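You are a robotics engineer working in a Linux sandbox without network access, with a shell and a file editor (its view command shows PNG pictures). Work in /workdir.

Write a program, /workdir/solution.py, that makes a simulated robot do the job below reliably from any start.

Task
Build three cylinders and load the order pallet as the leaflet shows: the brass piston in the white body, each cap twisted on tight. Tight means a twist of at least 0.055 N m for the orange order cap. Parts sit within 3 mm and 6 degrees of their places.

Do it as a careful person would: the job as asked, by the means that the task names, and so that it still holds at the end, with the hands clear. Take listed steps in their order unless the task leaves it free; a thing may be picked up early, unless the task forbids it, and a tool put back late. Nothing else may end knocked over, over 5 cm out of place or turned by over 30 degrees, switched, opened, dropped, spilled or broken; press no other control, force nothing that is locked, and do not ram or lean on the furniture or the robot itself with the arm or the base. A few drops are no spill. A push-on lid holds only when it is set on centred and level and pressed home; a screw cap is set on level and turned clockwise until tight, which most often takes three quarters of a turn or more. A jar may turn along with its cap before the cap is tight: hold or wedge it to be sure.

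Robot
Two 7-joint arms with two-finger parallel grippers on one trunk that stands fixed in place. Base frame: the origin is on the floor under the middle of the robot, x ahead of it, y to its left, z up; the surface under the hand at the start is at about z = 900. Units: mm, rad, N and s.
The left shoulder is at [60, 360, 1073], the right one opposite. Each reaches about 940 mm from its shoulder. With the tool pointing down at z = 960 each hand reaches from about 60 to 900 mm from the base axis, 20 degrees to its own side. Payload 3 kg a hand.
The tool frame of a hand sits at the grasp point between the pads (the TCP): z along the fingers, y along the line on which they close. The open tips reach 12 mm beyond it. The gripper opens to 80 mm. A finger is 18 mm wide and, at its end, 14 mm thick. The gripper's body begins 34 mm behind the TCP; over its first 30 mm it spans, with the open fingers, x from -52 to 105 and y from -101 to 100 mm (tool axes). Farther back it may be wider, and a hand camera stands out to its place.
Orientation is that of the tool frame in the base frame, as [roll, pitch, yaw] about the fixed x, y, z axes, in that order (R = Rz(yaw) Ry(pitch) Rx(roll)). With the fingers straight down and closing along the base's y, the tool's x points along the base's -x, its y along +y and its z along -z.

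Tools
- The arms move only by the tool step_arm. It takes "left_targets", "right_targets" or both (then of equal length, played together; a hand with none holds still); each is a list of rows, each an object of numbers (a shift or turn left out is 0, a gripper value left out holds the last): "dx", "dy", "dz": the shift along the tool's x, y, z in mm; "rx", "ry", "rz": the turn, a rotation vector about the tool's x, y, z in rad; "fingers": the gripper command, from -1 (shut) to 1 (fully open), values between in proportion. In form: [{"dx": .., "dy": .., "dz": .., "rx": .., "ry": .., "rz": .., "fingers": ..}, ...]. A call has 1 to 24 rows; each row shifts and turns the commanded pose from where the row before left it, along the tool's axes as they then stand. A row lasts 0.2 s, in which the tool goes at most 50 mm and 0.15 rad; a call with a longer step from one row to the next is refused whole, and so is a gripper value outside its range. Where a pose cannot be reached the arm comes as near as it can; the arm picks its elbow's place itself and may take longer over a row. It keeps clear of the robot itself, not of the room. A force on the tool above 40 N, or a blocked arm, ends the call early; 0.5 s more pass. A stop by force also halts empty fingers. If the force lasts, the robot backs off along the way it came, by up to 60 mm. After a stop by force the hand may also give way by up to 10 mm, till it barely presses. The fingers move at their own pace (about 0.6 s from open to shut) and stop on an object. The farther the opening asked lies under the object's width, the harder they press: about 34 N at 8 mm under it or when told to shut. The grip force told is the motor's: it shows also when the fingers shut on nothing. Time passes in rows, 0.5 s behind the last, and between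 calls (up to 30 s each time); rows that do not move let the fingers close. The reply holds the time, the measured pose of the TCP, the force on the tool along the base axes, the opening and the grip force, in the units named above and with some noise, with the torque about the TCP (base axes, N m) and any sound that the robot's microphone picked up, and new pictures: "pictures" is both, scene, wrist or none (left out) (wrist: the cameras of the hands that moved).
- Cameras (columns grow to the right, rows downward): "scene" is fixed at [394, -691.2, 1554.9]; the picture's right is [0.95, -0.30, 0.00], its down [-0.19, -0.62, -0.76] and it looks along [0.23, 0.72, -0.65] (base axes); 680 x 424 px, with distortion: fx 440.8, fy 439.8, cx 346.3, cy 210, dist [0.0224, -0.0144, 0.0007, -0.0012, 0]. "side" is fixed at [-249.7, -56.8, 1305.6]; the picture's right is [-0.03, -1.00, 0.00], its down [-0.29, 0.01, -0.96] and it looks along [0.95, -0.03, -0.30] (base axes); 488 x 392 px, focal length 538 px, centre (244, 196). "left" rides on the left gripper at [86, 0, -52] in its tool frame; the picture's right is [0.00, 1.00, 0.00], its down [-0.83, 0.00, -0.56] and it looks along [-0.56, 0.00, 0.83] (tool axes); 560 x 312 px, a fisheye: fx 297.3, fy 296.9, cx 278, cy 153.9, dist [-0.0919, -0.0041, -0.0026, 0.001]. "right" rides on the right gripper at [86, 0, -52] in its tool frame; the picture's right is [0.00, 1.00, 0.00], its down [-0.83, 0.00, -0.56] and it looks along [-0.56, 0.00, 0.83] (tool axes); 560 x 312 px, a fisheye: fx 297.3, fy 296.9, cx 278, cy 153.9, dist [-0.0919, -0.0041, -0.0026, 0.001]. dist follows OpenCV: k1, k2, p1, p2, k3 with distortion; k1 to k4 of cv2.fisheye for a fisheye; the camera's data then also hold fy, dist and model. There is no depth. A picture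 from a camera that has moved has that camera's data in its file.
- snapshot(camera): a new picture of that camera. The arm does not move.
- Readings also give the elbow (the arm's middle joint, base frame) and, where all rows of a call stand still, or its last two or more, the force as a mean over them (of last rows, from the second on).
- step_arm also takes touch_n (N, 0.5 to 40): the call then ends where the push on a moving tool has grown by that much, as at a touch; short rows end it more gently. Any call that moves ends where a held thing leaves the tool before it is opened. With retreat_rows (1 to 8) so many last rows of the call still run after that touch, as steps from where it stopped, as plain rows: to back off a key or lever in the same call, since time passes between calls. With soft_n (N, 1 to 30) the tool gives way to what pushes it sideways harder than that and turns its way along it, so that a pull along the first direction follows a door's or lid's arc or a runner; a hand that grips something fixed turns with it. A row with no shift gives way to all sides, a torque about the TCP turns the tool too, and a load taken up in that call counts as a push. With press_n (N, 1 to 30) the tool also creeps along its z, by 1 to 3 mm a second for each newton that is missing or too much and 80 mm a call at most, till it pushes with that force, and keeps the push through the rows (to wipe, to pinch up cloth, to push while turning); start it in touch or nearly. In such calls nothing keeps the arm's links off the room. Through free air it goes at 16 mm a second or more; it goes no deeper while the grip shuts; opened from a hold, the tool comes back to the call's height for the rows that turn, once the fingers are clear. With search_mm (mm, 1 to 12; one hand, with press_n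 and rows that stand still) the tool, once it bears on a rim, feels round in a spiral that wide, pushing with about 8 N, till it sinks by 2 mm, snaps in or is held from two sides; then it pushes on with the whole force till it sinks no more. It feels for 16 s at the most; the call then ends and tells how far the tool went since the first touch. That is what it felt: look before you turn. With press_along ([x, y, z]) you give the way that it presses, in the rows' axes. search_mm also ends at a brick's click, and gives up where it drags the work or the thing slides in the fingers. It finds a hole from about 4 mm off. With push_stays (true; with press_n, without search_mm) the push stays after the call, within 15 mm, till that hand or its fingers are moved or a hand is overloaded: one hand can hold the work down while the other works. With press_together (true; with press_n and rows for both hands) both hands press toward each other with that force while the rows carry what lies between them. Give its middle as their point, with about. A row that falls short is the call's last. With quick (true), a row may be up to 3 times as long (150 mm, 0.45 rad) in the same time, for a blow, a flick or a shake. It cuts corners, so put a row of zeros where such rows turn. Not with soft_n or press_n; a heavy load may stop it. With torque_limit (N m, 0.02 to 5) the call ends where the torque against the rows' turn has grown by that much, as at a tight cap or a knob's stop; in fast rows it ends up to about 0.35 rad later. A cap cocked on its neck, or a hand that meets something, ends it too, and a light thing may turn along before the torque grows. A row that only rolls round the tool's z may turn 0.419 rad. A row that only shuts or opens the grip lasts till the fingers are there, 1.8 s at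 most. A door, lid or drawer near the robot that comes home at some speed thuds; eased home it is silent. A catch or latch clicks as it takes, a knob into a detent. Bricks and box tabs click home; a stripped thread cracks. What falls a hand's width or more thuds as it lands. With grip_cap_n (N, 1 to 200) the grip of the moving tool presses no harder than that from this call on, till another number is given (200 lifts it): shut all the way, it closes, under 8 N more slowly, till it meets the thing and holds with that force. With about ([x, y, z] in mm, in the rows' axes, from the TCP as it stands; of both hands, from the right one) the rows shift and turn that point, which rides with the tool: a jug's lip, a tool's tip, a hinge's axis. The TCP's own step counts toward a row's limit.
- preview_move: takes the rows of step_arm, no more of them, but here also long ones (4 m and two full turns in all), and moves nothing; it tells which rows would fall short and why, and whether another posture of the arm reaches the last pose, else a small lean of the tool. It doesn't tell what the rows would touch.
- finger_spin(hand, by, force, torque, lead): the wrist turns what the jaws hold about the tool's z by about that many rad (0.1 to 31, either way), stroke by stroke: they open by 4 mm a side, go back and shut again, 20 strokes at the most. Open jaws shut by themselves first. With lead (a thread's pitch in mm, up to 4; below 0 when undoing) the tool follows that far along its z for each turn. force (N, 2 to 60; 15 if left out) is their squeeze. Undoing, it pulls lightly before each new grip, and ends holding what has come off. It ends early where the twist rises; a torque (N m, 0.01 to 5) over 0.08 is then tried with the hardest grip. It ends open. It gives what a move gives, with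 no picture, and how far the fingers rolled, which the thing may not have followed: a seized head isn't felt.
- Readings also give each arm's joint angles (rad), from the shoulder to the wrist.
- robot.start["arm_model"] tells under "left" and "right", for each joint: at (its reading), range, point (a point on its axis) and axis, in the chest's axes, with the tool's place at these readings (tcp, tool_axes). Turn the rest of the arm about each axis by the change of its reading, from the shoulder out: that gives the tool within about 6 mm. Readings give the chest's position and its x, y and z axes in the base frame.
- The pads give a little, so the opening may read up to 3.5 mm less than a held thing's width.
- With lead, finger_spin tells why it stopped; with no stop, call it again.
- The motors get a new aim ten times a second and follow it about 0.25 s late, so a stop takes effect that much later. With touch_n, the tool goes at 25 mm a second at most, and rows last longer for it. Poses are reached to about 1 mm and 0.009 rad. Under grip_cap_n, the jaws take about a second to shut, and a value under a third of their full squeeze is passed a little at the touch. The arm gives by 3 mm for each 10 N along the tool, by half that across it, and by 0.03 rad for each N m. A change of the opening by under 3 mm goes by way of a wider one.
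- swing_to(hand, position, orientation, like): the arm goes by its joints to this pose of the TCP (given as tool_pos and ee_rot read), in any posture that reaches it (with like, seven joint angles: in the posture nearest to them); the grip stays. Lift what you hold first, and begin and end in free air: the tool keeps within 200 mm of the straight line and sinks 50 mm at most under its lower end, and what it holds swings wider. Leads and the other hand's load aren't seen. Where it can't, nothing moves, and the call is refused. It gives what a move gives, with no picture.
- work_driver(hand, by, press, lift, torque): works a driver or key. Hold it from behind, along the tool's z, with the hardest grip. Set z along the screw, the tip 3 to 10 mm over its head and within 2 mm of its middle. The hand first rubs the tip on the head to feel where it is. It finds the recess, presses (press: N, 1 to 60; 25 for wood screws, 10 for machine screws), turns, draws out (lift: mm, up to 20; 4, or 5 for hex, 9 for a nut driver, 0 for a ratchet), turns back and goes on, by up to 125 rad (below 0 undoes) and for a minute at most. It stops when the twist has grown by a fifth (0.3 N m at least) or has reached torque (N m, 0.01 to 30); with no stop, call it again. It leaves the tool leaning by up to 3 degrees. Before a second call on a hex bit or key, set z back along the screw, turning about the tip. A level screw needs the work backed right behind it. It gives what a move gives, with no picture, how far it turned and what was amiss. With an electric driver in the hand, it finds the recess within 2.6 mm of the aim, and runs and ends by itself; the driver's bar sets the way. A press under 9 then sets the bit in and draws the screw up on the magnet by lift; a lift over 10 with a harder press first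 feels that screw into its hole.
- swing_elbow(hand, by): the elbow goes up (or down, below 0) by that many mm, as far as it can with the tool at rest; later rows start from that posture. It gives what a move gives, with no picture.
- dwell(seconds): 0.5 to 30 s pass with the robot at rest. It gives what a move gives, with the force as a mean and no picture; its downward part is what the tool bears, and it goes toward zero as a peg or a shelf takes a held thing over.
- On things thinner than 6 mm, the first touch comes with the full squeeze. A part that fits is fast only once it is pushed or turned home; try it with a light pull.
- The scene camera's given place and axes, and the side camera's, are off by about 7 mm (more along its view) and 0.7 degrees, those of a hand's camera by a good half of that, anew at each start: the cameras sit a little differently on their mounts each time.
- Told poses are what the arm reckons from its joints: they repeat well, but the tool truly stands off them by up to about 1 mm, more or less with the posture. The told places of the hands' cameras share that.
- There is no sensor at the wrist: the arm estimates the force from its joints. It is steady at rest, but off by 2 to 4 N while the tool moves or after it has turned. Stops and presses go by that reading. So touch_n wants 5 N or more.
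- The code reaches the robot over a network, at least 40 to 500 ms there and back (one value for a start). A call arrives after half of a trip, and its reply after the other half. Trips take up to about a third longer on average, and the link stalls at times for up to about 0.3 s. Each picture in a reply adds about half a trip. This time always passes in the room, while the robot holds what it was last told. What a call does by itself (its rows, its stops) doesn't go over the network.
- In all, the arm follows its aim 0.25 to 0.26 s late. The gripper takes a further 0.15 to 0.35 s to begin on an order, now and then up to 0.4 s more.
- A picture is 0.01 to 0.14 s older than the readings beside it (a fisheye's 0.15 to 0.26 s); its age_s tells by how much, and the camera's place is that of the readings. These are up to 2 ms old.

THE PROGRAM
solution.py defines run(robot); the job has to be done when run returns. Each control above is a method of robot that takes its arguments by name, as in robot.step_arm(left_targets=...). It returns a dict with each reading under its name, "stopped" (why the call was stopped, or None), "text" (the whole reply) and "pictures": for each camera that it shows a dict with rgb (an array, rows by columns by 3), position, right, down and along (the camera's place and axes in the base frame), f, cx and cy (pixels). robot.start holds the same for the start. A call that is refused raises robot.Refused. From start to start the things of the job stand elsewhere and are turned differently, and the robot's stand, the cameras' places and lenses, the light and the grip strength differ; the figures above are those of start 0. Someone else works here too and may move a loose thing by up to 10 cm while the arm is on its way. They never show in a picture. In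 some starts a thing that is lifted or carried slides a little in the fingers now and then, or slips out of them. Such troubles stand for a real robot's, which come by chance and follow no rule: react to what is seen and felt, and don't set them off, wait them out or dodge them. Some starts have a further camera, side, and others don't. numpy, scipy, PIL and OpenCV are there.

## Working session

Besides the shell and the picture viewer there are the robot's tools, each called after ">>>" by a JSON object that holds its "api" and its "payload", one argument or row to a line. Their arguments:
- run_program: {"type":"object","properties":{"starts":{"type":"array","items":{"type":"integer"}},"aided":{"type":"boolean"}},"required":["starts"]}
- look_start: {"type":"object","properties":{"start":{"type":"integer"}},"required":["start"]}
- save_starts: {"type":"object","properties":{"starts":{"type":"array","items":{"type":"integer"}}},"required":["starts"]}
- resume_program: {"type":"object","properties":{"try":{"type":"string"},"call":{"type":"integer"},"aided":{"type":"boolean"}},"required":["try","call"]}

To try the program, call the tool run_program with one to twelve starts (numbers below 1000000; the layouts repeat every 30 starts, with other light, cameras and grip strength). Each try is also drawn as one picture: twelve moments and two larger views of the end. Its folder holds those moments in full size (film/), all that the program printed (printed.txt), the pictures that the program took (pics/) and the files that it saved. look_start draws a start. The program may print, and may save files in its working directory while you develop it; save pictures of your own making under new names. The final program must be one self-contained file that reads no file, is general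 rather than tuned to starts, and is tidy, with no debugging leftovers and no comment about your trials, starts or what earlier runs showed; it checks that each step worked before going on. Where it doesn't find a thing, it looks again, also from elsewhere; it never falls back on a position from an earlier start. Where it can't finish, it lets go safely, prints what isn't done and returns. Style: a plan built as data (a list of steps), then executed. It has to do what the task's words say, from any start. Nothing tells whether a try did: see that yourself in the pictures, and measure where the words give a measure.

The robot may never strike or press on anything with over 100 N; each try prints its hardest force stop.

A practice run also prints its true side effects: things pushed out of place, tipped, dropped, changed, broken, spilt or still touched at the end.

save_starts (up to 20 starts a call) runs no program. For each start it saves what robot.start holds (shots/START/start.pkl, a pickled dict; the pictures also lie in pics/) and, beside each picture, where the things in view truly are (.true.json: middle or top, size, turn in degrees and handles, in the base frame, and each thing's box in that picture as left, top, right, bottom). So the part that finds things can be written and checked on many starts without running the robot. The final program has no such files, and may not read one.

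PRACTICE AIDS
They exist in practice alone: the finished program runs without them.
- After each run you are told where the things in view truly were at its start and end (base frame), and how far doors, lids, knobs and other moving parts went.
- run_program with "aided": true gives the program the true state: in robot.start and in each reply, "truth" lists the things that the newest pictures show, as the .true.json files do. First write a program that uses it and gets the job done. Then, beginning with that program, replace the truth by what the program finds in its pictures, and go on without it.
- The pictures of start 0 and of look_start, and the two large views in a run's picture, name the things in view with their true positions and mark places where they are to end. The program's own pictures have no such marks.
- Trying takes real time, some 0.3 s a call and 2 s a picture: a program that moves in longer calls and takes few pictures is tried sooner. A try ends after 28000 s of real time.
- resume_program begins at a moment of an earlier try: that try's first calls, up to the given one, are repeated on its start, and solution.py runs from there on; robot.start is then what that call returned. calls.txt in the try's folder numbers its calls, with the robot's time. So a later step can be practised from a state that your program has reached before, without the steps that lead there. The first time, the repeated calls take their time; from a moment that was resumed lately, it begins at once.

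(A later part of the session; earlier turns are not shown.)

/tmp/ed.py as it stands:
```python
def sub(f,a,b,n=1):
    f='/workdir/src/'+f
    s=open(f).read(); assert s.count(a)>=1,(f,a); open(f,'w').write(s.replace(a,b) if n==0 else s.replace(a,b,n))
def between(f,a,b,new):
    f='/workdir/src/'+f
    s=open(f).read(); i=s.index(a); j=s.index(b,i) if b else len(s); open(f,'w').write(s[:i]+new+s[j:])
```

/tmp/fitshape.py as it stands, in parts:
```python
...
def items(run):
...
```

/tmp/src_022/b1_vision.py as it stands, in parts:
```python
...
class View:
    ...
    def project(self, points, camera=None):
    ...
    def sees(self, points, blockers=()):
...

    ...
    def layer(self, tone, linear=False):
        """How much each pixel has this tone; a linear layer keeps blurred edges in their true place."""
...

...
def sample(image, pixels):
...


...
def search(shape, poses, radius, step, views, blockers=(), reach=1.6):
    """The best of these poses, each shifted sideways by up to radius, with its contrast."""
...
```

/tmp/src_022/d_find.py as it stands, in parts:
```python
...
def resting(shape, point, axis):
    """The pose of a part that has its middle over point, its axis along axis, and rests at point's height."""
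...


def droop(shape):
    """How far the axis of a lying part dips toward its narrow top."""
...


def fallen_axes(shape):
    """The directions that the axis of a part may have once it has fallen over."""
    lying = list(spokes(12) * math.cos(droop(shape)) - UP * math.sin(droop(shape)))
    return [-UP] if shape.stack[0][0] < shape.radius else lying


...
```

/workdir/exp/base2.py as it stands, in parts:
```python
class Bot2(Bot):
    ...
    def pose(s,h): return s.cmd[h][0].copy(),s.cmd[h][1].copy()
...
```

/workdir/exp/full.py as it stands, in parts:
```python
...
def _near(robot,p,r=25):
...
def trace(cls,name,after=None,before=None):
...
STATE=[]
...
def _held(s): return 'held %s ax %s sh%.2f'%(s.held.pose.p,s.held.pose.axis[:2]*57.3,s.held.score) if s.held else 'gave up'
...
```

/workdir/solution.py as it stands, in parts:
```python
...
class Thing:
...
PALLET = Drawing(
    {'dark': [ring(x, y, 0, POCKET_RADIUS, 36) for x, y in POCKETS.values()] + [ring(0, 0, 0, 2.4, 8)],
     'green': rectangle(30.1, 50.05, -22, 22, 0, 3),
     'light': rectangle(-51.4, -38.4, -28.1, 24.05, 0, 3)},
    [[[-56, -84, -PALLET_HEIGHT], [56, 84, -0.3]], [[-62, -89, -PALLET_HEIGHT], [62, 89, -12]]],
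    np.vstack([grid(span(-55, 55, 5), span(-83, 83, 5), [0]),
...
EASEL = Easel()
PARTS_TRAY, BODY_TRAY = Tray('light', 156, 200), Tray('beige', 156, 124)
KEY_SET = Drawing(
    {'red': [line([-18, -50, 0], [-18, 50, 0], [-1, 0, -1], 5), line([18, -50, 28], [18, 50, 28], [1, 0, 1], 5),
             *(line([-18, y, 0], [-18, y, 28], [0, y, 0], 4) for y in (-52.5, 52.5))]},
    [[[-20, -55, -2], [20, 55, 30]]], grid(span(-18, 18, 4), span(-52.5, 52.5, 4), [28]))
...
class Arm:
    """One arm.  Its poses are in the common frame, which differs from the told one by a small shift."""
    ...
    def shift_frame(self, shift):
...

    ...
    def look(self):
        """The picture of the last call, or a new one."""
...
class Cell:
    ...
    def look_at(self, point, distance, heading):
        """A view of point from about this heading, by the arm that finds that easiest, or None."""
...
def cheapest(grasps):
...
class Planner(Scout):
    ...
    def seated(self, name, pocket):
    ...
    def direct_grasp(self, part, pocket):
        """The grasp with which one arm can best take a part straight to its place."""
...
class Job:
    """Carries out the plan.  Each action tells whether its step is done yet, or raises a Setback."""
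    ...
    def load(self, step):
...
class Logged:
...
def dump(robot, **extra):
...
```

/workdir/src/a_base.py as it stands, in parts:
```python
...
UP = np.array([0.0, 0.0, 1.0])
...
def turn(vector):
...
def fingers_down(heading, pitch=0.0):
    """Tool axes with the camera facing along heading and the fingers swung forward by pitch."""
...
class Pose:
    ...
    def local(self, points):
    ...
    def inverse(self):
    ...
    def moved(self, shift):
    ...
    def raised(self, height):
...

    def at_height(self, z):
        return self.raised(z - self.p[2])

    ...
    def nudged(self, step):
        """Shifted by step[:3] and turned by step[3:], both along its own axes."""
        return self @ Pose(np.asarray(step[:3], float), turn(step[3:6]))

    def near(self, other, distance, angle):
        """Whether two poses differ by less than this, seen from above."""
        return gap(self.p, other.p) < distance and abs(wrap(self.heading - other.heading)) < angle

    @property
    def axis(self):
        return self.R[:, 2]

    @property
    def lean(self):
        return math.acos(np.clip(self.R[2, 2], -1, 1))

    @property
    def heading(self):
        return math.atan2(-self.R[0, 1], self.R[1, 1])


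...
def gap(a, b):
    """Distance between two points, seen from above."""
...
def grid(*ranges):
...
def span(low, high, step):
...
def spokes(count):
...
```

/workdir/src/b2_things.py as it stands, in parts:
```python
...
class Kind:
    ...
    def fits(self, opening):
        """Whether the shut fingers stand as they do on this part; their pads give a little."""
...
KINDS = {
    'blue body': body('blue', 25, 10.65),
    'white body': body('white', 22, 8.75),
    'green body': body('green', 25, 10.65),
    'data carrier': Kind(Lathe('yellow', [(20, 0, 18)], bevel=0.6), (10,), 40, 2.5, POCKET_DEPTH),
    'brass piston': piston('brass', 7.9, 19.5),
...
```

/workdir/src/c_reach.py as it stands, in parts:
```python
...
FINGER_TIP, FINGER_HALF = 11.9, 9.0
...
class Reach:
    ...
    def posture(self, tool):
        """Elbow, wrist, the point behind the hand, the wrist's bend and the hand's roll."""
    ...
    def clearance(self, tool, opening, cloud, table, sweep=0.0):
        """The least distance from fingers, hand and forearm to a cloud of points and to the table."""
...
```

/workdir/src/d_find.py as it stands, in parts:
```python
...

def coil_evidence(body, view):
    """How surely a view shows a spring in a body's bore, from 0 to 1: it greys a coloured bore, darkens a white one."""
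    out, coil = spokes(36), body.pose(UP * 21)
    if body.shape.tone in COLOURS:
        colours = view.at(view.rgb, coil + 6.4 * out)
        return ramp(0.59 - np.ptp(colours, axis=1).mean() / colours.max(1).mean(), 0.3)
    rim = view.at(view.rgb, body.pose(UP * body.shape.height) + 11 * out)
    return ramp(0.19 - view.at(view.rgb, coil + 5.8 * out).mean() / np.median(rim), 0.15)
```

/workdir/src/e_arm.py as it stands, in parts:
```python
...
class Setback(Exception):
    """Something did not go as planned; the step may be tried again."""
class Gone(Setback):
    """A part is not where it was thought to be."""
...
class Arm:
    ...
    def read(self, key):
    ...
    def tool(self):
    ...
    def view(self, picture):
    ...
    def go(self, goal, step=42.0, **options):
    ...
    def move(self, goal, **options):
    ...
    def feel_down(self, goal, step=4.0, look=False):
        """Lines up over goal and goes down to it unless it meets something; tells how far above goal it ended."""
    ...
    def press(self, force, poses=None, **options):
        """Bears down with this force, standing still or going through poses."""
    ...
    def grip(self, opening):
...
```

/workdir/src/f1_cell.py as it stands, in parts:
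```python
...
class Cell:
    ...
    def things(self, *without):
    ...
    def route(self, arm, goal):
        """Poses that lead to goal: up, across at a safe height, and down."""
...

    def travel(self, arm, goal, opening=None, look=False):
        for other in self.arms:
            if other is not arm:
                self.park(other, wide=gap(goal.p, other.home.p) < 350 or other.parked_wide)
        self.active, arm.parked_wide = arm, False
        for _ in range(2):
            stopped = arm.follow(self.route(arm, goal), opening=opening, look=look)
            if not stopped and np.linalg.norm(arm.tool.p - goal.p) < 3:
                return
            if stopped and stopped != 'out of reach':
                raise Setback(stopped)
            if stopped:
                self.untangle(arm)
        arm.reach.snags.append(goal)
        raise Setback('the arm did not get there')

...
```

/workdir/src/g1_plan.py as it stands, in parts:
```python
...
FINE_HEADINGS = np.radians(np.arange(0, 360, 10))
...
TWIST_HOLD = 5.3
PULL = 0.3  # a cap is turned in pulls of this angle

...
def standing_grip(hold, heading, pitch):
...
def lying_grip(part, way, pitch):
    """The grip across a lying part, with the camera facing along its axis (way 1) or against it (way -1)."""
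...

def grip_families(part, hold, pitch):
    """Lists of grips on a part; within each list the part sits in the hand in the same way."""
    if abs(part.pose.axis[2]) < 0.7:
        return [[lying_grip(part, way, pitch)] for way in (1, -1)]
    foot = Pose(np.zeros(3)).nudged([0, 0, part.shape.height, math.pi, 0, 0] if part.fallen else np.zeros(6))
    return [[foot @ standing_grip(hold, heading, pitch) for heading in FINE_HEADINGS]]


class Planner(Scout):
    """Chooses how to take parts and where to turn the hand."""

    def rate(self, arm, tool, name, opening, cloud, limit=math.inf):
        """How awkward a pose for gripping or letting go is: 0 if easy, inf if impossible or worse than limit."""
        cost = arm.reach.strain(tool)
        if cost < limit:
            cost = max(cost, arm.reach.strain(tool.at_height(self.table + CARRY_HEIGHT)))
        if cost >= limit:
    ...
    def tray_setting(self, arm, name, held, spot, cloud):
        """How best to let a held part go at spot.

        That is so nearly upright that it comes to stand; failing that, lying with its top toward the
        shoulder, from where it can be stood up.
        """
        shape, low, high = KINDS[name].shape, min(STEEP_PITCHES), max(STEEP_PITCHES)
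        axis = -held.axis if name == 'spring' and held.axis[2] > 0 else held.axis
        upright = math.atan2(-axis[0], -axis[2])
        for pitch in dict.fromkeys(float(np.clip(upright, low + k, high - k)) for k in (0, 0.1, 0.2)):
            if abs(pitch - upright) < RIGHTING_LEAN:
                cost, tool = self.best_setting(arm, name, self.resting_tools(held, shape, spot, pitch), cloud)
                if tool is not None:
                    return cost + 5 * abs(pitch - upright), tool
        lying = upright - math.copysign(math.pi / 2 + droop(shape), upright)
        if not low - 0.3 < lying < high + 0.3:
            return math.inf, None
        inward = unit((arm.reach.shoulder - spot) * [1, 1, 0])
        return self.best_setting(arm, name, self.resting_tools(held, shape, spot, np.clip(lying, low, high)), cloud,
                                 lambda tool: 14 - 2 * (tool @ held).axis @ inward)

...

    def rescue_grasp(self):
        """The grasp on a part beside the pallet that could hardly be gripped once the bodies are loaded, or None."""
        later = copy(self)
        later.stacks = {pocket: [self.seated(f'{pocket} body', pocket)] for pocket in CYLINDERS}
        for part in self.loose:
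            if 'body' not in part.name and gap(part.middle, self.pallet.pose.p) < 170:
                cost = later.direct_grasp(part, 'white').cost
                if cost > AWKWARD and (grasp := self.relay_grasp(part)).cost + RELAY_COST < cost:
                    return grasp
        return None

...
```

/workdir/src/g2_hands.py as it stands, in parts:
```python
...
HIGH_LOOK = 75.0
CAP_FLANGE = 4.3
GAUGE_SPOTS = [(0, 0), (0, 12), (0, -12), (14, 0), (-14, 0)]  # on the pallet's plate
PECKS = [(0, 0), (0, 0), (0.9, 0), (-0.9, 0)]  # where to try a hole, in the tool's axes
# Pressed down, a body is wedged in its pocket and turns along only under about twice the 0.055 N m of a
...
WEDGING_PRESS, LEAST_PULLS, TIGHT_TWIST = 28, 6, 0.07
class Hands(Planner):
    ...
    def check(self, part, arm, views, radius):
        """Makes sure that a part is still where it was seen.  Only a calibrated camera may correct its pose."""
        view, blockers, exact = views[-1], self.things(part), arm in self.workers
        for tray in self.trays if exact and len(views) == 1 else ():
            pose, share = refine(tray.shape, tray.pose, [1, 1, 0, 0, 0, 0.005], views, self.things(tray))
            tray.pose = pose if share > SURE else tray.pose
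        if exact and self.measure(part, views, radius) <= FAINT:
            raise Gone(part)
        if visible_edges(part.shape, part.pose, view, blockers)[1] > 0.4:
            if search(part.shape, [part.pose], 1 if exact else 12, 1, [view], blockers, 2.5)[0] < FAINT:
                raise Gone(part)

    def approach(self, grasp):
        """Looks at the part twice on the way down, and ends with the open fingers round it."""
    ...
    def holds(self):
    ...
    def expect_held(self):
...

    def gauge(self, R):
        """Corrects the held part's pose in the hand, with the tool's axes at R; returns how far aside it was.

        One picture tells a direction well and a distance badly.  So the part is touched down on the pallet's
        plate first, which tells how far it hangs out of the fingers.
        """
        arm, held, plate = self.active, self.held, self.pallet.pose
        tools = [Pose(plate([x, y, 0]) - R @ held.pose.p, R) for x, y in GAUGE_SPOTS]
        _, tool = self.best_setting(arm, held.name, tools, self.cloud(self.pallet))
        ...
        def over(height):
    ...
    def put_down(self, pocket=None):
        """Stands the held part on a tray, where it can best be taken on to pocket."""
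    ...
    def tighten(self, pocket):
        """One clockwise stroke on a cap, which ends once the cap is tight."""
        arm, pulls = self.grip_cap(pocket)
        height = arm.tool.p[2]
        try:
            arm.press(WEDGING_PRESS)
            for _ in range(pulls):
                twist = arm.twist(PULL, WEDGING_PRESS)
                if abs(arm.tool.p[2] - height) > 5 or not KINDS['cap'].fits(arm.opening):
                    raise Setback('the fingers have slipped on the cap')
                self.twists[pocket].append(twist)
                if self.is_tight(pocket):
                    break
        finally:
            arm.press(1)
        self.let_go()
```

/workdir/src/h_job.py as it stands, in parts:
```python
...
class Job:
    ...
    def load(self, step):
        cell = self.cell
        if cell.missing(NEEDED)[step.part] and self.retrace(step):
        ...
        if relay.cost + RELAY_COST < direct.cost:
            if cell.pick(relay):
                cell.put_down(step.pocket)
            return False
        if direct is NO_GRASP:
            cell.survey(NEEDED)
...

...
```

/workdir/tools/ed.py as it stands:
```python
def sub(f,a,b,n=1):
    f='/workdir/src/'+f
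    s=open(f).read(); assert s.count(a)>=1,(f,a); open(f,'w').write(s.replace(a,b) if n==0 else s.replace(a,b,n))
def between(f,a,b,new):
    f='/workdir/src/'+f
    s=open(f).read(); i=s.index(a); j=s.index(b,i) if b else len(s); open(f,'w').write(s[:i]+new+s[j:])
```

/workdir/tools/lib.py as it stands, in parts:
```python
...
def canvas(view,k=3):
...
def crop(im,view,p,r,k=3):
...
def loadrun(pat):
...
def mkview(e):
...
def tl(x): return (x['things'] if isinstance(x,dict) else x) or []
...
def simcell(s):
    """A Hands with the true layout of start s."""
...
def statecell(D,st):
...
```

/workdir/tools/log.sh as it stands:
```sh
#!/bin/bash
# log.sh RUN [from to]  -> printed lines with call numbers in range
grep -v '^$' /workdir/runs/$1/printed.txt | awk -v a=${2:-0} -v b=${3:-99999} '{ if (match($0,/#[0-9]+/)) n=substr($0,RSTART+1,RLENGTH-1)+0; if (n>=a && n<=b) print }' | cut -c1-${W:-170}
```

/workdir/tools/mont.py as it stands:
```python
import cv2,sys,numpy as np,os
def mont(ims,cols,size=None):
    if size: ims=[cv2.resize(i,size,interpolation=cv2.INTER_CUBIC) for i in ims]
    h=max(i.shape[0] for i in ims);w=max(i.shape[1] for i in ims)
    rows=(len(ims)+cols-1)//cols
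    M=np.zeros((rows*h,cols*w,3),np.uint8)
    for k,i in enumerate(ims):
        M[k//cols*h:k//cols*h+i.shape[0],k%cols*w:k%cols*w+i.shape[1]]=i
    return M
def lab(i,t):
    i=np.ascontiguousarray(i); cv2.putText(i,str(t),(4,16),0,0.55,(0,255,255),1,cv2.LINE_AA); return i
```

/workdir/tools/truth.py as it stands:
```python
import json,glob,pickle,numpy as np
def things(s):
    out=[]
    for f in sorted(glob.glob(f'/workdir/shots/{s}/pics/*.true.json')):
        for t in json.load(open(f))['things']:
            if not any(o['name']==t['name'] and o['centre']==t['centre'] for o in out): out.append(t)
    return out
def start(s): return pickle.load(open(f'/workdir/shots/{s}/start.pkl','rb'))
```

```bash
cd /workdir && cp -r src /tmp/src_024 && cat > /tmp/e.py <<'E'
exec(open('/workdir/tools/ed.py').read())
# vision
sub('b1_vision.py','''    @property
    def middle(self):''','''    @property
    def inverted(self):
        return self.pose.axis[2] < -0.7

    @property
    def middle(self):''')
sub('d_find.py','''def coil_evidence(''','''def ribbed(view, part):
    """Whether the end of a wide part that is turned up shows rings, or is plain."""
    end = part.pose(spokes(18)[:, None] * span(8, 17, 1)[:, None] + UP * part.shape.height * (not part.inverted))
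    brightness = gaussian_filter1d(sample(view.layer('light'), view.project(end)), 1, axis=0, mode='wrap')
    return np.median(np.ptp(brightness, axis=1)) > 0.33


def coil_evidence(''')
# planning
sub('g1_plan.py','''PULL = 0.3''','''MEETING_HEIGHT, MEETING_ROOM = 200.0, 60.0  # where the hands meet, and how far each goes straight to get there
PULL = 0.3''')
between('g1_plan.py','def grip_families','class Planner','''def grip_families(part, hold, pitch):
    """Lists of grips on a part; within each list the part sits in the hand in the same way."""
    if abs(part.pose.axis[2]) < 0.7:
        return [[lying_grip(part, way, pitch)] for way in (1, -1)]
    foot = Pose(np.zeros(3)).nudged([0, 0, part.shape.height, math.pi, 0, 0] if part.inverted else np.zeros(6))
    lower = max(part.shape.stack)[1] * part.inverted  # a cap's flange lies on the floor then
    if FINGER_HALF * abs(math.sin(pitch)) > KINDS[part.name].holds[0] - lower:
        return []
    return [[foot @ standing_grip(hold - lower, heading, pitch) for heading in FINE_HEADINGS]]


''')
sub('g1_plan.py','''        axis = -held.axis if name == 'spring' and held.axis[2] > 0 else held.axis
''','''        axis = -held.axis if held.axis[2] > (0 if name == 'spring' else 0.9) else held.axis
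''')
sub('g1_plan.py','''    def rescue_grasp(self):''','''    def meeting(self, giver, taker, distance):
        """Level tool poses for two arms that face each other, this far apart, with their fingers crosswise."""
        def cost(arm, tool, limit):
            strain = max(arm.reach.strain(pose) for pose in (tool, tool.backed(MEETING_ROOM)))
            strain += 0.3 * abs(arm.reach.posture(tool)[3] - 1.3)
            if strain >= limit:
                return math.inf
            return strain + 0.2 * (40 - arm.reach.clearance(tool.backed(MEETING_ROOM / 2), 60, cloud, self.table))

        cloud, best = self.cloud(), (math.inf,)
        opposites = [Pose(UP * distance, fingers_down(heading)) for heading in (math.pi / 2, -math.pi / 2)]
        points = self.site(grid([-40, 20], span(-280, 120, 50), [MEETING_HEIGHT]))
        for point, slant, roll in product(points, span(-0.9, 0.9, 0.3), np.radians([45, 135, 225, 315])):
            offer = Pose(point, fingers_down(slant - giver.reach.side * math.pi / 2, math.pi / 2) @ turn(UP * roll))
            first = cost(giver, offer, best[0])
            for take in [offer @ opposite for opposite in opposites if first < best[0]]:
                best = min(best, (first + cost(taker, take, best[0] - first), offer, take), key=lambda way: way[0])
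        if best[0] == math.inf:
            raise Setback('the hands cannot meet')
        return best[1:]

    def rescue_grasp(self):''')
sub('a_base.py','''    def at_height(self, z):''','''    def backed(self, distance):
        return self.moved(-distance * self.axis)

    def at_height(self, z):''')
# hands
sub('g2_hands.py','''            raise Gone(part)
        return True

    def pick(''','''            raise Gone(part)
        if part.name == 'cap' and part.inverted:  # its flange is thin, and lies right on the floor
            arm.feel_down(tool.raised(-4), 1)
        return True

    def pick(''')
sub('g2_hands.py','''    def gauge(self, R):''','''    def hand_over(self):
        """Passes the held part to the other hand, which takes it by its far end and so turns it over."""
        giver, held, kind = self.active, self.held, KINDS[self.held.name]
        taker = next(arm for arm in self.arms if arm is not giver)
        offer, take = self.meeting(giver, taker, held.cloud[:, 2].max() - HANDOVER_DEPTH + FINGER_TIP)
        self.travel(giver, offer.backed(MEETING_ROOM))
        self.bring(taker, take.backed(MEETING_ROOM), opening=kind.width + 22)
        giver.move(offer)
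        self.expect_held()
        taker.move(take.backed(22))
        taker.go(take, step=4, touch_n=6)
        taken = math.dist(taker.tool.p, take.p) < 3 and kind.fits(taker.grip(0))
        if taken:
            self.active, self.held = taker, replace(held, pose=taker.tool.inverse() @ giver.tool @ held.pose)
        empty = giver if taken else taker
        empty.grip(kind.width + 22)
        empty.move(empty.tool.backed(MEETING_ROOM))
        self.active.move(self.active.tool.backed(MEETING_ROOM))
        if not taken:
            raise Setback(f'the other hand did not get hold of the {held.name}')

    def gauge(self, R):''')
sub('g2_hands.py','''CAP_FLANGE = 4.3
''','''CAP_FLANGE = 4.3
HANDOVER_DEPTH = 7.5
''')
sub('g2_hands.py','''        height = arm.tool.p[2]
        try:
            arm.press(WEDGING_PRESS)
            for _ in range(pulls):
                twist = arm.twist(PULL, WEDGING_PRESS)''','''        height = arm.tool.p[2]
        force = min(WEDGING_PRESS, 0.95 * float(arm.read('grip_force')))  # weak fingers would slide down the rim
        try:
            arm.press(0.7 * force)
            for _ in range(pulls):
                twist = arm.twist(PULL, force)''')
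sub('f1_cell.py','''        self.active, arm.parked_wide = arm, False
        for _ in range(2):''','''        self.active = arm
        self.bring(arm, goal, opening, look)

    def bring(self, arm, goal, opening=None, look=False):
        """Takes an arm to goal, while the other stays where it is."""
        arm.parked_wide = False
        for _ in range(2):''')
sub('f1_cell.py','''    def travel(self, arm, goal, opening=None, look=False):
''','''    def travel(self, arm, goal, opening=None, look=False):
        """Takes an arm to goal, and the other out of its way first."""
''')
sub('h_job.py','''            if cell.pick(relay):
                cell.put_down(step.pocket)''','''            if cell.pick(relay):
                if relay.part.inverted:
                    cell.hand_over()
                cell.put_down(step.pocket)''')
E
python3 /tmp/e.py && cat > /tmp/t.py <<'E'
exec(open('/workdir/tools/lib.py').read())
for s in (0,2,3,6,9,13,15,17,20,25):
    c=simcell(s)
    for g in (0,1):
        t=time.time(); G,T=c.arms[g],c.arms[1-g]
        o,k=c.meeting(G,T,17)
        r=[]
        for a,p in ((G,o),(T,k)):
            R=c.route(a,p.backed(60)); cl=c.cloud()
            r.append('str %.2f bend %.2f roll %.2f clr %.0f route %d maxstr %.1f'%(a.reach.strain(p),*a.reach.posture(p)[3:],a.reach.clearance(p,60,cl,900),len(R),max(a.reach.strain(q) for q in R)))
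        print(s,G.name[0],c.site.local(o.p),o.axis,'%.1fs'%(time.time()-t),*r,sep=' | ')
E
python3 /tmp/t.py
```

```text
0 | l | [ -40. -180.  200.] | [-0.3  -0.96 -0.  ] | 0.6s | str 0.00 bend 1.36 roll 0.05 clr 40 route 22 maxstr 0.0 | str 0.00 bend 1.30 roll -1.63 clr 40 route 22 maxstr 0.4
0 | r | [ -40. -230.  200.] | [ 0.3   0.96 -0.  ] | 0.4s | str 0.00 bend 1.33 roll -1.60 clr 40 route 22 maxstr 0.3 | str 0.00 bend 1.31 roll 0.03 clr 40 route 22 maxstr 0.0
2 | l | [  20. -230.  200.] | [ 0.3  -0.96 -0.  ] | 0.7s | str 0.00 bend 1.55 roll 0.03 clr 40 route 26 maxstr 0.0 | str 0.00 bend 1.18 roll -1.56 clr 40 route 30 maxstr 0.7
2 | r | [  20. -230.  200.] | [-0.3   0.96 -0.  ] | 0.9s | str 0.00 bend 1.16 roll -1.56 clr 40 route 30 maxstr 0.7 | str 0.00 bend 1.61 roll 0.03 clr 40 route 26 maxstr 0.0
3 | l | [  20. -230.  200.] | [ 0.3  -0.96 -0.  ] | 0.5s | str 0.00 bend 1.26 roll -0.05 clr 40 route 26 maxstr 0.0 | str 0.00 bend 1.35 roll -1.55 clr 40 route 26 maxstr 0.9
3 | r | [  20. -230.  200.] | [-0.3   0.96 -0.  ] | 0.6s | str 0.00 bend 1.32 roll -1.55 clr 40 route 26 maxstr 0.9 | str 0.00 bend 1.30 roll -0.04 clr 40 route 26 maxstr 0.0
6 | l | [-40. -80. 200.] | [-0.3  -0.96 -0.  ] | 0.6s | str 0.00 bend 1.36 roll 0.05 clr 40 route 22 maxstr 0.0 | str 0.00 bend 1.30 roll -1.63 clr 40 route 22 maxstr 0.2
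6 | r | [ -40. -130.  200.] | [ 0.3   0.96 -0.  ] | 0.5s | str 0.00 bend 1.33 roll -1.60 clr 40 route 22 maxstr 0.0 | str 0.00 bend 1.31 roll 0.03 clr 40 route 22 maxstr 0.0
9 | l | [ -40. -280.  200.] | [-0.3  -0.96 -0.  ] | 0.5s | str 0.00 bend 1.36 roll 0.05 clr 40 route 22 maxstr 0.0 | str 0.00 bend 1.29 roll -1.63 clr 40 route 22 maxstr 0.5
9 | r | [ -40. -130.  200.] | [ 0.  1. -0.] | 0.5s | str 0.00 bend 1.37 roll -1.54 clr 40 route 24 maxstr 0.3 | str 0.00 bend 1.33 roll 0.03 clr 40 route 24 maxstr 0.0
13 | l | [-40. -80. 200.] | [-0.3  -0.96 -0.  ] | 0.9s | str 0.00 bend 1.37 roll -2.96 clr 40 route 34 maxstr 0.7 | str 0.00 bend 1.37 roll -1.60 clr 40 route 22 maxstr 0.0
13 | r | [-40. -80. 200.] | [ 0.3   0.96 -0.  ] | 0.8s | str 0.00 bend 1.34 roll -1.60 clr 40 route 22 maxstr 0.0 | str 0.00 bend 1.39 roll -2.96 clr 40 route 34 maxstr 0.7
15 | l | [-40. -80. 200.] | [-0.3  -0.96 -0.  ] | 0.9s | str 0.00 bend 1.33 roll -3.04 clr 40 route 35 maxstr 0.8 | str 0.00 bend 1.38 roll -1.61 clr 40 route 22 maxstr 0.0
15 | r | [-40. -80. 200.] | [ 0.3   0.96 -0.  ] | 0.7s | str 0.00 bend 1.34 roll -1.62 clr 40 route 22 maxstr 0.0 | str 0.00 bend 1.36 roll -3.04 clr 40 route 35 maxstr 0.8
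17 | l | [  20. -280.  200.] | [ 0.3  -0.96 -0.  ] | 0.4s | str 0.00 bend 1.39 roll -0.04 clr 40 route 26 maxstr 0.0 | str 0.00 bend 1.32 roll -1.48 clr 40 route 26 maxstr 0.6
17 | r | [  20. -280.  200.] | [-0.3   0.96 -0.  ] | 0.4s | str 0.00 bend 1.29 roll -1.48 clr 40 route 26 maxstr 0.6 | str 0.00 bend 1.42 roll -0.03 clr 40 route 26 maxstr 0.0
20 | l | [ -40. -230.  200.] | [ 0.3  -0.96 -0.  ] | 0.6s | str 0.00 bend 1.28 roll -0.06 clr 40 route 26 maxstr 0.0 | str 0.00 bend 1.38 roll -1.51 clr 40 route 26 maxstr 0.5
20 | r | [ -40. -230.  200.] | [-0.3   0.96 -0.  ] | 0.5s | str 0.00 bend 1.35 roll -1.51 clr 40 route 26 maxstr 0.6 | str 0.00 bend 1.31 roll -0.05 clr 40 route 26 maxstr 0.0
25 | l | [ -40. -230.  200.] | [-0.3  -0.96 -0.  ] | 0.8s | str 0.00 bend 1.33 roll -3.04 clr 40 route 35 maxstr 0.4 | str 0.00 bend 1.38 roll -1.61 clr 40 route 22 maxstr 0.2
25 | r | [ -40. -230.  200.] | [ 0.3   0.96 -0.  ] | 0.8s | str 0.00 bend 1.34 roll -1.62 clr 40 route 22 maxstr 0.3 | str 0.00 bend 1.36 roll -3.04 clr 40 route 35 maxstr 0.4
```

```bash
cd /workdir && cat > tools/build.sh <<'E'
#!/bin/bash
# build.sh [experiments..]  -> solution.py
cd /workdir; if [ -z "$1" ]; then cat src/[a-y]*.py > solution.py; else cat src/[a-z]*.py > solution.py; for e in "$@"; do cat exp/$e.py >> solution.py; done; fi; python3 -c "import solution" && wc -l solution.py
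E
cat >> exp/full.py <<'E'
trace(Hands,'hand_over',lambda s,r:'%s w%.1f '%(s.active.name,s.active.opening)+_held(s))
def restore(robot,run,call):
    """A Job with the state that a logged run had at this call (hand empty)."""
    D=pickle.load(open('/workdir/runs/%s/log.pkl'%run,'rb')); n=int(run.split('start')[1])
    S=pickle.load(open('/workdir/shots/%d/start.pkl'%(n%30),'rb'))
    for k in ('arm_model','chest position','chest axes'): robot.start.setdefault(k,S[k])
    robot.start.setdefault('pictures',{})
    robot=Logged(robot); job=Job(robot); c=job.cell
    V=[v for v in D['views'] if v['call']<=call]
    for a in c.arms:
        e=[v for v in V if v['arm']==a.name][-1]; a.mount=e['mount'].copy(); a.shift_frame(e['shift']); a.balance=e['balance']
        if a.mount.any(): c.workers.append(a)
    c.active=[a for a in c.arms if a.name==V[-1]['arm']][0]
    st=[s for s in D['state'] if s['v']<len(V) or s['v']==len(V) and s['tag'] in ('survey','seek')][-1]
    T=lambda t:Thing(KINDS[t[0]].shape,Pose(t[1],t[2]),t[0])
    c.site=Pose(*D['site']); c.table=st['table']; c.pallet=Thing(PALLET,Pose(*st['pallet'][1:])); c.easel=Thing(EASEL,Pose(*st['easel'][1:]))
    c.fixtures=[Thing(PARTS_TRAY if a else BODY_TRAY if b else KEY_SET,Pose(p,R)) for a,b,p,R in st['fixtures']]; c.trays=[t for t in c.fixtures if t.shape is not KEY_SET]
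    c.loose=[T(t) for t in st['loose']]; c.stacks={k:[T(t) for t in v] for k,v in st['stacks'].items()}
    if st['tag']=='evidence': c.stacks[st['pocket']].append(c.seated(st['name'],st['pocket']))
    print('restored',st['tag'],[p.name for p in c.loose],{k:len(v) for k,v in c.stacks.items()})
    return robot,job
def finish(robot,job):
    print('END t',robot.last['clock'],len(robot.log))
    c=job.cell
    dump(robot,site=c.site and (c.site.p,c.site.R),state=STATE)
E
cat > exp/f1.py <<'E'
def run(robot):
    import traceback
    robot,job=restore(robot,'024_start13',CALL); c=job.cell
    _grip=Arm.grip
    def grip(s,o):
        r=_grip(s,o)
        if abs(s.tool.axis[2])<0.5:
            print('   level grip',s.name,r,s.read('contact_force'),s.read('joint angles'),s.read('elbow'))
            robot.snapshot(camera='scene'); s.look()
        return r
    Arm.grip=grip
    try:
        for name in ('cap','blue body','data carrier'):
            parts=[p for p in c.loose if p.name==name]
            while not c.pick(cheapest([c.direct_grasp(p,'blue') for p in parts])): pass
            c.hand_over(); c.put_down()
            p=c.loose[-1]; v=c.look_at(p.middle,160,c.site.heading); print('view',v.index,_near(robot,p.middle),ribbed(v,p))
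    except Exception: print('BUG',traceback.format_exc())
    finish(robot,job)
E
tools/log.sh 024_start13 0 70 | grep -E "survey|set_up" | cut -c1-100
```

```text
#29   set_up: [('right', array([-1.64, -0.92,  5.  ]), array([-0.3 , -0.07, -0.08]), array([0., 0., 
#38   survey: [('spring', 0.98, 25, -193), ('cap', 0.95, 145, -273), ('red piston', 0.95, -95, 76), 
```

```bash
cd /workdir && echo "CALL=38" > exp/par.py && tools/build.sh full f1 par
```

```text
2173 solution.py
```

>>> {"api": "resume_program", "payload": {
  "try": "024_start13",
  "call": 38,
  "aided": true
}}

```text
start 13: the program ran to its end; ended at 323 s after 86 calls; force stops 0; side effects: none; picture: runs/025_start13/film.png
truly, at the start (base frame, mm): green order body middle [728.0, -19.0, 916.0], turned -135.0 degrees; red order piston middle [639.0, -14.0, 910.0], turned -61.0 degrees; black order spring middle [641.0, -302.0, 907.0], turned 106.0 degrees; white order body middle [807.0, -28.0, 915.0], turned 151.0 degrees; brass order piston middle [499.0, -326.0, 914.0], turned 123.0 degrees; black order spring middle [435.0, -218.0, 907.0], turned -97.0 degrees; blue order body middle [813.0, 125.0, 912.0], turned 97.0 degrees; red order piston middle [491.0, -245.0, 914.0], turned -124.0 degrees; black order spring middle [535.0, -291.0, 911.0], turned 62.0 degrees; data carrier middle [773.0, 26.0, 913.0], turned -135.0 degrees; orange order cap middle [563.0, -432.0, 904.0], turned -137.0 degrees; orange order cap middle [554.0, -229.0, 908.0], turned -68.0 degrees; orange order cap middle [436.0, -303.0, 908.0], turned 45.0 degrees; order leaflet middle [842.0, -276.0, 1033.0], turned -135.0 degrees; order body tray middle [779.0, -24.0, 904.0], turned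 -135.0 degrees; order parts tray middle [515.0, -288.0, 904.0], turned -135.0 degrees
truly, at the end (base frame, mm): green order body middle [728.0, -19.0, 916.0], turned -135.0 degrees; red order piston middle [639.0, -14.0, 910.0], turned -61.0 degrees; black order spring middle [641.0, -302.0, 907.0], turned 106.0 degrees; white order body middle [807.0, -28.0, 915.0], turned 151.0 degrees; brass order piston middle [499.0, -326.0, 914.0], turned 123.0 degrees; black order spring middle [435.0, -218.0, 907.0], turned -97.0 degrees; blue order body middle [497.0, -373.0, 916.0], turned 119.0 degrees; red order piston middle [491.0, -245.0, 914.0], turned -124.0 degrees; black order spring middle [535.0, -291.0, 911.0], turned 62.0 degrees; data carrier middle [595.0, -276.0, 913.0], turned 140.0 degrees; orange order cap middle [563.0, -432.0, 904.0], turned -137.0 degrees; orange order cap middle [542.0, -251.0, 908.0], turned -16.0 degrees; orange order cap middle [436.0, -303.0, 908.0], turned 45.0 degrees; order parts tray middle [515.0, -288.0, 904.0], turned -135.0 degrees; order pallet middle [653.0, -136.0, 920.0], turned 135.0 degrees; hex key set middle [774.0, -180.0, 914.0], turned -135.0 degrees
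```

```bash
cd /workdir && W=220 tools/log.sh 025_start13 | grep -v -E "feel_down|measure:"; ls runs/025_start13/pics | head -60 | tr '\n' ' '
```

```text
restored survey ['spring', 'cap', 'red piston', 'cap', 'spring', 'red piston', 'cap', 'spring', 'brass piston', 'data carrier', 'green body', 'white body', 'blue body'] {'green': 0, 'white': 0, 'blue': 0, 'carrier': 0}
#0 t129 pick> left cap at [  -4.01 -135.56    3.9 ] cost 1.8 h-85 p-0.00 open 54
#6   pick: w38.2 held [-0.34  0.   17.  ] ax [ 0.17 -0.02] sh0.00
   level grip right 38.2 [ 1.6 -0.7 -0.3] [ 1.67 -1.56 -1.52  2.59 -0.08  0.15 -0.66] [ 174.  -665.9 1078.9]
   level grip left 62.2 [-1.4  0.1 -3.3] [-0.13  0.72  0.9   1.67  1.31  1.01 -2.97] [ 312.9  327.9 1277. ]
#19   hand_over: right w38.2 held [0.66 1.24 5.12] ax [ 0.12 -0.22] sh0.00
#26   put_down: [('cap', 0.94, 2, -160, 'L180')]
view 5 orange [542, -251] y-16 t180 z[904, 912] True
#27 t194 pick> left blue body at [-69.37 298.09   0.  ] cost 0.9 h-145 p-0.10 open 54
#34   pick: w38.8 held [-1.38  0.   25.99] ax [5.78 0.32] sh0.00
   level grip right 39.0 [-2.8  0.8  2. ] [ 1.8  -1.29 -1.44  2.42  0.82  0.24 -1.34] [ 206.9 -635.1 1170. ]
   level grip left 61.6 [-1.5 -0.5 -4.8] [-2.12 -0.67  2.41  1.63  1.99  1.71 -2.9 ] [ 235.  180. 1282.]
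#48   hand_over: right w39.0 held [0.01 1.54 6.97] ax [-0.3  -6.11] sh0.00
#55   put_down: [('blue body', 0.51, 49, -276, 'L89')]
view 11 blue [497, -373] y119 t180 z[904, 929] False
#56 t255 pick> left data carrier at [-28.96 198.73   3.9 ] cost 2.4 h34 p-0.00 open 54
#62   pick: w38.8 held [ 0.05  0.   22.  ] ax [0.11 0.21] sh0.00
   level grip right 38.8 [ 4.4 -0.5  0.9] [ 0.76 -0.09 -0.76  2.46  1.75  1.32 -1.64] [ 121.  -380.8 1393. ]
   level grip left 61.7 [-3.5  4.5 -6.3] [-0.23  0.81  1.06  1.68  1.19  0.9  -2.94] [ 326.1  349.1 1261.2]
#77   hand_over: right w38.8 held [0.04 0.34 4.65] ax [-0.28  0.12] sh0.00
#84   put_down: [('data carrier', 0.6, 57, -140)]
view 17 data [595, -276] y140 t180 z[904, 922] False
END t 323.0 85
057_left.json 057_left.png 058_right.json 058_right.png 061_left.json 061_left.png 062_left.json 062_left.png 074_scene.json 074_scene.png 075_right.json 075_right.png 077_scene.json 077_scene.png 078_left.json 078_left.png 089_right.json 089_right.png 090_right.json 090_right.png 094_left.json 094_left.png 095_left.json 095_left.png 108_scene.json 108_scene.png 109_right.json 109_right.png 111_scene.json 111_scene.png 112_left.json 112_left.png 122_right.json 122_right.png 123_right.json 123_right.png 126_left.json 126_left.png 127_left.json 127_left.png 140_scene.json 140_scene.png 141_right.json 141_right.png 143_scene.json 143_scene.png 144_left.json 144_left.png 154_right.json 154_right.png 155_right.json 155_right.png 
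```

```bash
cd /workdir && cat > /tmp/t.py <<'E'
exec(open('/workdir/tools/lib.py').read())
P='/workdir/runs/025_start13/pics/'
ims=[cv2.imread(P+f) for f in ('074_scene.png','108_scene.png')]
D=loadrun('025_start13')
c=[]
for v,p in ((11,[497,-373,920]),(17,[595,-276,918]),(12,[773,26,918]),(6,[813,125,920])):
    V=mkview(D['views'][v]); c.append(lab(crop(canvas(V),V,np.array(p,float),170),v))
top=mont(ims,2); bot=mont(c,4)
cv2.imwrite('/tmp/a.png',np.vstack([top,bot]))
for i,(n,k,r) in enumerate(D['log'][6:27],7):
    if 'clock' in r: print(i,[a for a in k if 'targets' in a],[len(b) for a,b in k.items() if 'targets' in a],r['clock'],r['right_joint angles'],r['stopped'],'reach' in r['text'])
E
python3 /tmp/t.py
```

```text
7 ['left_targets'] [19] 156.0 [0.415, -0.977, -0.763, 2.183, -0.62, 1.742, -0.197] None False
8 ['right_targets'] [22] 161.0 [1.485, -1.62, -1.538, 2.623, -0.171, 0.311, -0.6] None False
9 ['left_targets'] [2] 162.1 [1.484, -1.616, -1.536, 2.625, -0.173, 0.309, -0.597] None False
10 ['right_targets'] [1] 162.9 [1.602, -1.573, -1.525, 2.604, -0.086, 0.206, -0.661] None False
11 ['right_targets'] [6] 164.7 [1.672, -1.566, -1.525, 2.588, -0.084, 0.152, -0.66] None False
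12 ['right_targets'] [1] 165.9 [1.674, -1.564, -1.525, 2.588, -0.084, 0.147, -0.66] None False
15 ['left_targets'] [1] 167.3 [1.676, -1.564, -1.525, 2.588, -0.084, 0.147, -0.658] None False
18 ['left_targets'] [2] 168.5 [1.676, -1.564, -1.525, 2.588, -0.084, 0.147, -0.658] None False
19 ['right_targets'] [2] 169.5 [1.478, -1.583, -1.522, 2.632, -0.079, 0.302, -0.665] None False
20 ['left_targets'] [24] 175.2 [1.477, -1.583, -1.52, 2.632, -0.077, 0.302, -0.665] None False
21 ['left_targets'] [6] 176.9 [1.477, -1.583, -1.52, 2.632, -0.077, 0.302, -0.665] None False
22 ['right_targets'] [24] 183.5 [0.126, -0.271, 0.119, 2.334, -0.063, 0.915, 0.901] None False
23 ['right_targets'] [8] 185.7 [0.108, 0.037, 0.117, 2.402, -0.017, 0.703, 1.025] None False
24 ['right_targets'] [13] 188.9 [0.11, 0.082, 0.117, 2.414, -0.026, 0.646, 1.033] None False
25 ['right_targets'] [1] 190.1 [0.11, 0.082, 0.117, 2.414, -0.026, 0.646, 1.033] None False
26 ['right_targets'] [5] 191.7 [0.11, -0.017, 0.117, 2.382, -0.007, 0.775, 1.018] None False
27 ['right_targets'] [7] 194.2 [0.093, -0.002, 0.08, 2.281, 0.145, 0.956, 0.86] None False
```

View /tmp/a.png

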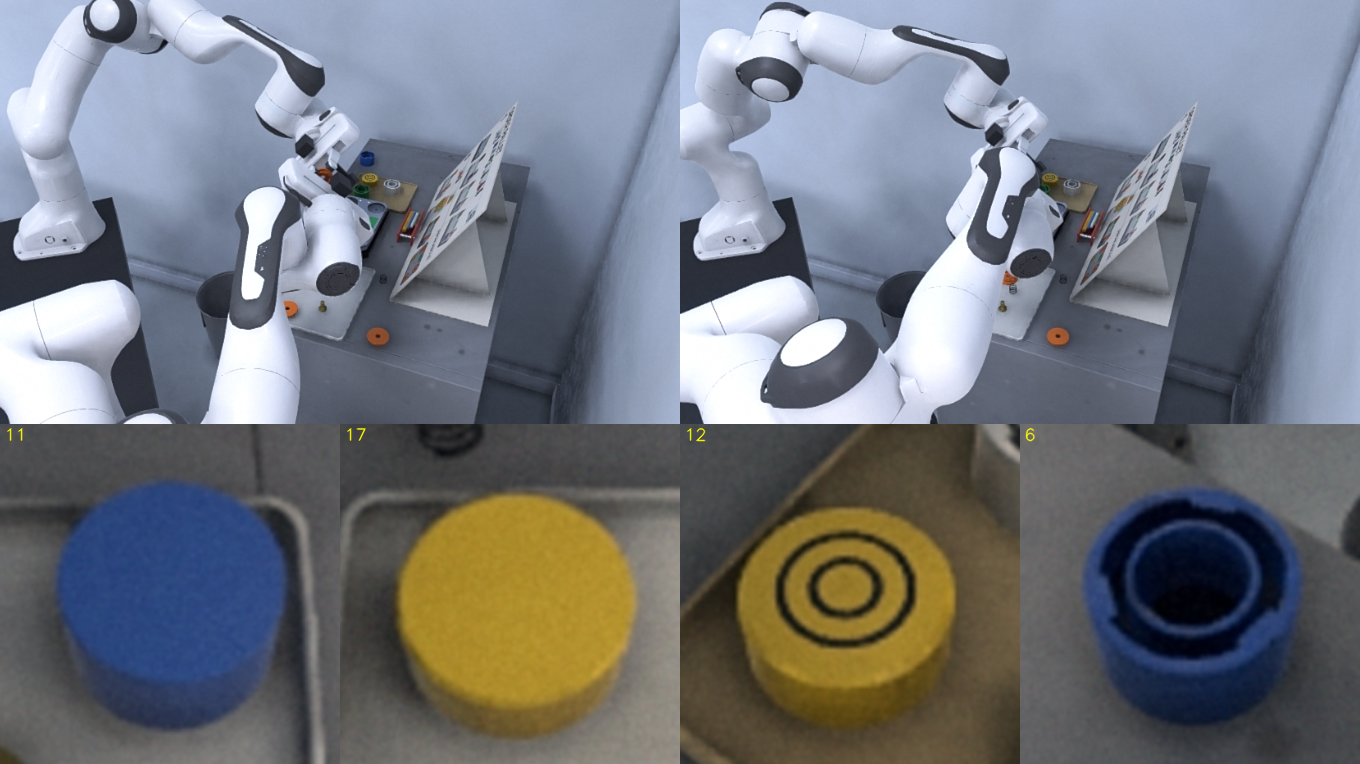

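```bash
cd /workdir && cat > /tmp/t.py <<'E'
exec(open('/workdir/tools/lib.py').read())
import glob,collections
def rib(view,part):
    end = part.pose(spokes(18)[:, None] * span(8, 17, 1)[:, None] + UP * part.shape.height * (not part.inverted))
    b = gaussian_filter1d(sample(view.layer('light'), view.project(end)), 1, axis=0, mode='wrap')
    return np.median(np.ptp(b, axis=1))
S=collections.defaultdict(list)
for run in sorted(glob.glob('/workdir/runs/02[345]_*')):
    D=loadrun(os.path.basename(run))
    first=[st for st in D['state'] if st['tag']=='survey'][:1]
    for st in first:
        c=statecell(D,st); Vs=[mkview(e) for e in D['views'][:st['v']] if 'scan' in e['tag'] or '<listcomp>' in e['tag']]
        for p in c.loose:
            if p.shape.radius>15:
                vs=sorted((v for v in Vs if v.sees(p.middle[None],c.things(*c.loose))[0]),key=lambda v:np.linalg.norm(v.camera.p-p.middle))
                if vs: S[p.name,'survey'].append((round(float(rib(vs[0],p)),2),int(np.linalg.norm(vs[0].camera.p-p.middle)),run[-9:]))
    for st in D['state']:
        if st['tag']=='measure' and KINDS[st['part'][0]].shape.radius>15:
            V=mkview(D['views'][st['v']]); p=Thing(KINDS[st['part'][0]].shape,Pose(*st['part'][1:]),st['part'][0])
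            T=[t for t in tl(V.e['truth']) if t['size'][0]<45 and gap(t['centre'],p.middle)<15]
            S[p.name,'inv' if T and T[0]['tilt']>90 else 'close'].append((round(float(rib(V,p)),2),int(np.linalg.norm(V.camera.p-p.middle)),run[-9:]))
for k in sorted(S): L=sorted(S[k]); print(k,len(L),L[:2],L[len(L)//2][0],L[-3:])
D=loadrun('025_start13')
for v,n,p in ((11,'blue body',[497,-373,904]),(17,'data carrier',[595,-276,904])):
    V=mkview(D['views'][v]); sh=KINDS[n].shape
    for ax in (UP,-UP):
        sc,pose=search(sh,[resting(sh,np.array(p,float),ax)],6,1,[V]); print(n,ax,sc,rib(V,Thing(sh,pose)))
E
python3 /tmp/t.py
```

```text
('blue body', 'close') 40 [(2.03, 181, '3_start26'), (2.1, 194, '23_start1')] 2.55 [(3.11, 174, '4_start13'), (3.18, 123, '4_start11'), (3.23, 129, '3_start42')]
('blue body', 'survey') 16 [(1.75, 250, '3_start26'), (1.83, 295, '4_start18')] 2.16 [(2.32, 211, '24_start5'), (2.49, 276, '4_start21'), (2.5, 272, '23_start2')]
('cap', 'close') 126 [(0.03, 115, '4_start21'), (0.03, 160, '23_start1')] 0.06 [(0.18, 195, '23_start2'), (0.22, 195, '23_start2'), (0.41, 203, '23_start2')]
('cap', 'inv') 34 [(0.6, 118, '4_start13'), (0.63, 130, '4_start13')] 0.94 [(1.92, 187, '4_start13'), (2.24, 109, '4_start13'), (2.27, 109, '4_start13')]
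('cap', 'survey') 48 [(0.02, 273, '4_start22'), (0.02, 274, '4_start21')] 0.04 [(0.08, 285, '24_start9'), (0.09, 233, '3_start26'), (0.54, 238, '3_start26')]
('data carrier', 'close') 34 [(1.64, 165, '4_start20'), (1.67, 123, '3_start42')] 2.09 [(2.38, 113, '3_start26'), (2.38, 156, '3_start26'), (2.38, 172, '4_start22')]
('data carrier', 'survey') 16 [(0.99, 278, '24_start9'), (1.0, 270, '4_start20')] 1.47 [(1.71, 246, '24_start5'), (1.75, 203, '3_start26'), (1.95, 222, '4_start22')]
('green body', 'close') 34 [(2.27, 135, '4_start20'), (2.34, 176, '4_start20')] 2.87 [(3.17, 123, '4_start11'), (3.17, 169, '4_start14'), (3.28, 132, '4_start14')]
('green body', 'survey') 16 [(1.91, 258, '24_start9'), (2.03, 257, '3_start42')] 2.53 [(3.14, 207, '4_start22'), (3.23, 230, '24_start4'), (3.3, 233, '24_start5')]
('white body', 'close') 46 [(0.06, 184, '24_start6'), (0.06, 184, '24_start6')] 3.07 [(3.55, 140, '4_start22'), (3.7, 128, '3_start26'), (3.77, 169, '3_start26')]
('white body', 'survey') 15 [(1.43, 284, '3_start26'), (1.77, 296, '23_start1')] 2.32 [(2.62, 263, '4_start17'), (2.73, 279, '23_start2'), (2.76, 247, '24_start5')]
blue body [0. 0. 1.] 0.3811421373794819 0.05152321
blue body [-0. -0. -1.] 0.8291889019866487 0.04932785
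data carrier [0. 0. 1.] 0.7013761458858367 0.051252365
data carrier [-0. -0. -1.] 0.6995131584905809 0.047652245
```

```bash
cd /workdir && W=200 tools/log.sh 024_start6 28 50 | grep -E "verify|survey|measure:"; cat > /tmp/e.py <<'E'
exec(open('/workdir/tools/ed.py').read())
between('d_find.py','def ribbed(','def coil_evidence','''def shows_underside(part, views):
    """Whether a wide part that stands on an end is upside down: a cap has its rings below, the others on top."""
    if part.shape.radius < 15 or abs(part.pose.axis[2]) < 0.7 or not views:
        return part.inverted
    end = part.pose(spokes(18)[:, None] * span(8, 17, 1)[:, None] + UP * part.shape.height * (not part.inverted))
    shades = [gaussian_filter1d(sample(view.layer('light'), view.project(end)), 1, axis=0) for view in views]
    return (np.median(np.ptp(shades, axis=2)) > 0.4) == (part.name == 'cap')


''')
sub('d_find.py','''    lying = list(spokes(12) * math.cos(droop(shape)) - UP * math.sin(droop(shape)))
    return [-UP] if shape.stack[0][0] < shape.radius else lying
''','''    return spokes(12) * math.cos(droop(shape)) - UP * math.sin(droop(shape))
''')
E
python3 /tmp/e.py
```

```text
#36   measure: v25 0.82 [699.2  -25.98 904.3 ] lean 0  T blue [699, -26] y-141 t0 z[904, 929]
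#36   verify: True [('blue body', 0.82, 54, 159)]
#37   measure: v26 0.53 [847.36  35.54 920.2 ] lean 90  T white [832, 51] y-115 t0 z[900, 922]
#37   verify: False [('white body', 0.53, 104, 307, 'L89')]
#38   measure: v27 0.28 [511.95 -50.63 961.2 ] lean 90  T 
#38   verify: False [('white body', 0.28, -49, 12, 'L89')]
```

```bash
cd /workdir && W=200 tools/log.sh 024_start6 36 75 | grep -E "verify|survey|measure:|pick"; cat > /tmp/t.py <<'E'
exec(open('/workdir/tools/lib.py').read())
D=loadrun('024_start6')
ims=[]
for v in (24,26,27,28,29,30):
    V=mkview(D['views'][v]); ims.append(lab(canvas(V,1),v))
cv2.imwrite('/tmp/a.png',mont(ims,2))
E
python3 /tmp/t.py
```

```text
#36   measure: v25 0.82 [699.2  -25.98 904.3 ] lean 0  T blue [699, -26] y-141 t0 z[904, 929]
#36   verify: True [('blue body', 0.82, 54, 159)]
#37   measure: v26 0.53 [847.36  35.54 920.2 ] lean 90  T white [832, 51] y-115 t0 z[900, 922]
#37   verify: False [('white body', 0.53, 104, 307, 'L89')]
#38   measure: v27 0.28 [511.95 -50.63 961.2 ] lean 90  T 
#38   verify: False [('white body', 0.28, -49, 12, 'L89')]
#55   survey: [('red piston', 0.96, 186, -234), ('cap', 0.95, 59, -153), ('cap', 0.95, -35, -205), ('cap', 0.95, -36, -140), ('spring', 0.95, -90, -75), ('red piston', 0.94, 26, -220), ('spring', 0.92
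#55 t181 pick> left blue body at [ 54.95 159.55   3.9 ] cost 0.0 h4 p-0.00 open 54
#56   measure: v41 0.80 [699.13 -25.85 904.3 ] lean 0  T blue [699, -26] y-141 t0 z[904, 929]
#57   measure: v42 0.79 [699.09 -25.71 904.3 ] lean 0  T blue [699, -26] y-141 t0 z[904, 929]
#60   pick: w39.2 held [-0.05  0.   25.8 ] ax [-0.   -0.09] sh0.00
#75   measure: v50 0.29 [500.04 -61.09 961.2 ] lean 90  T 
#75   verify: False [('white body', 0.29, -50, -6, 'L89')]
```

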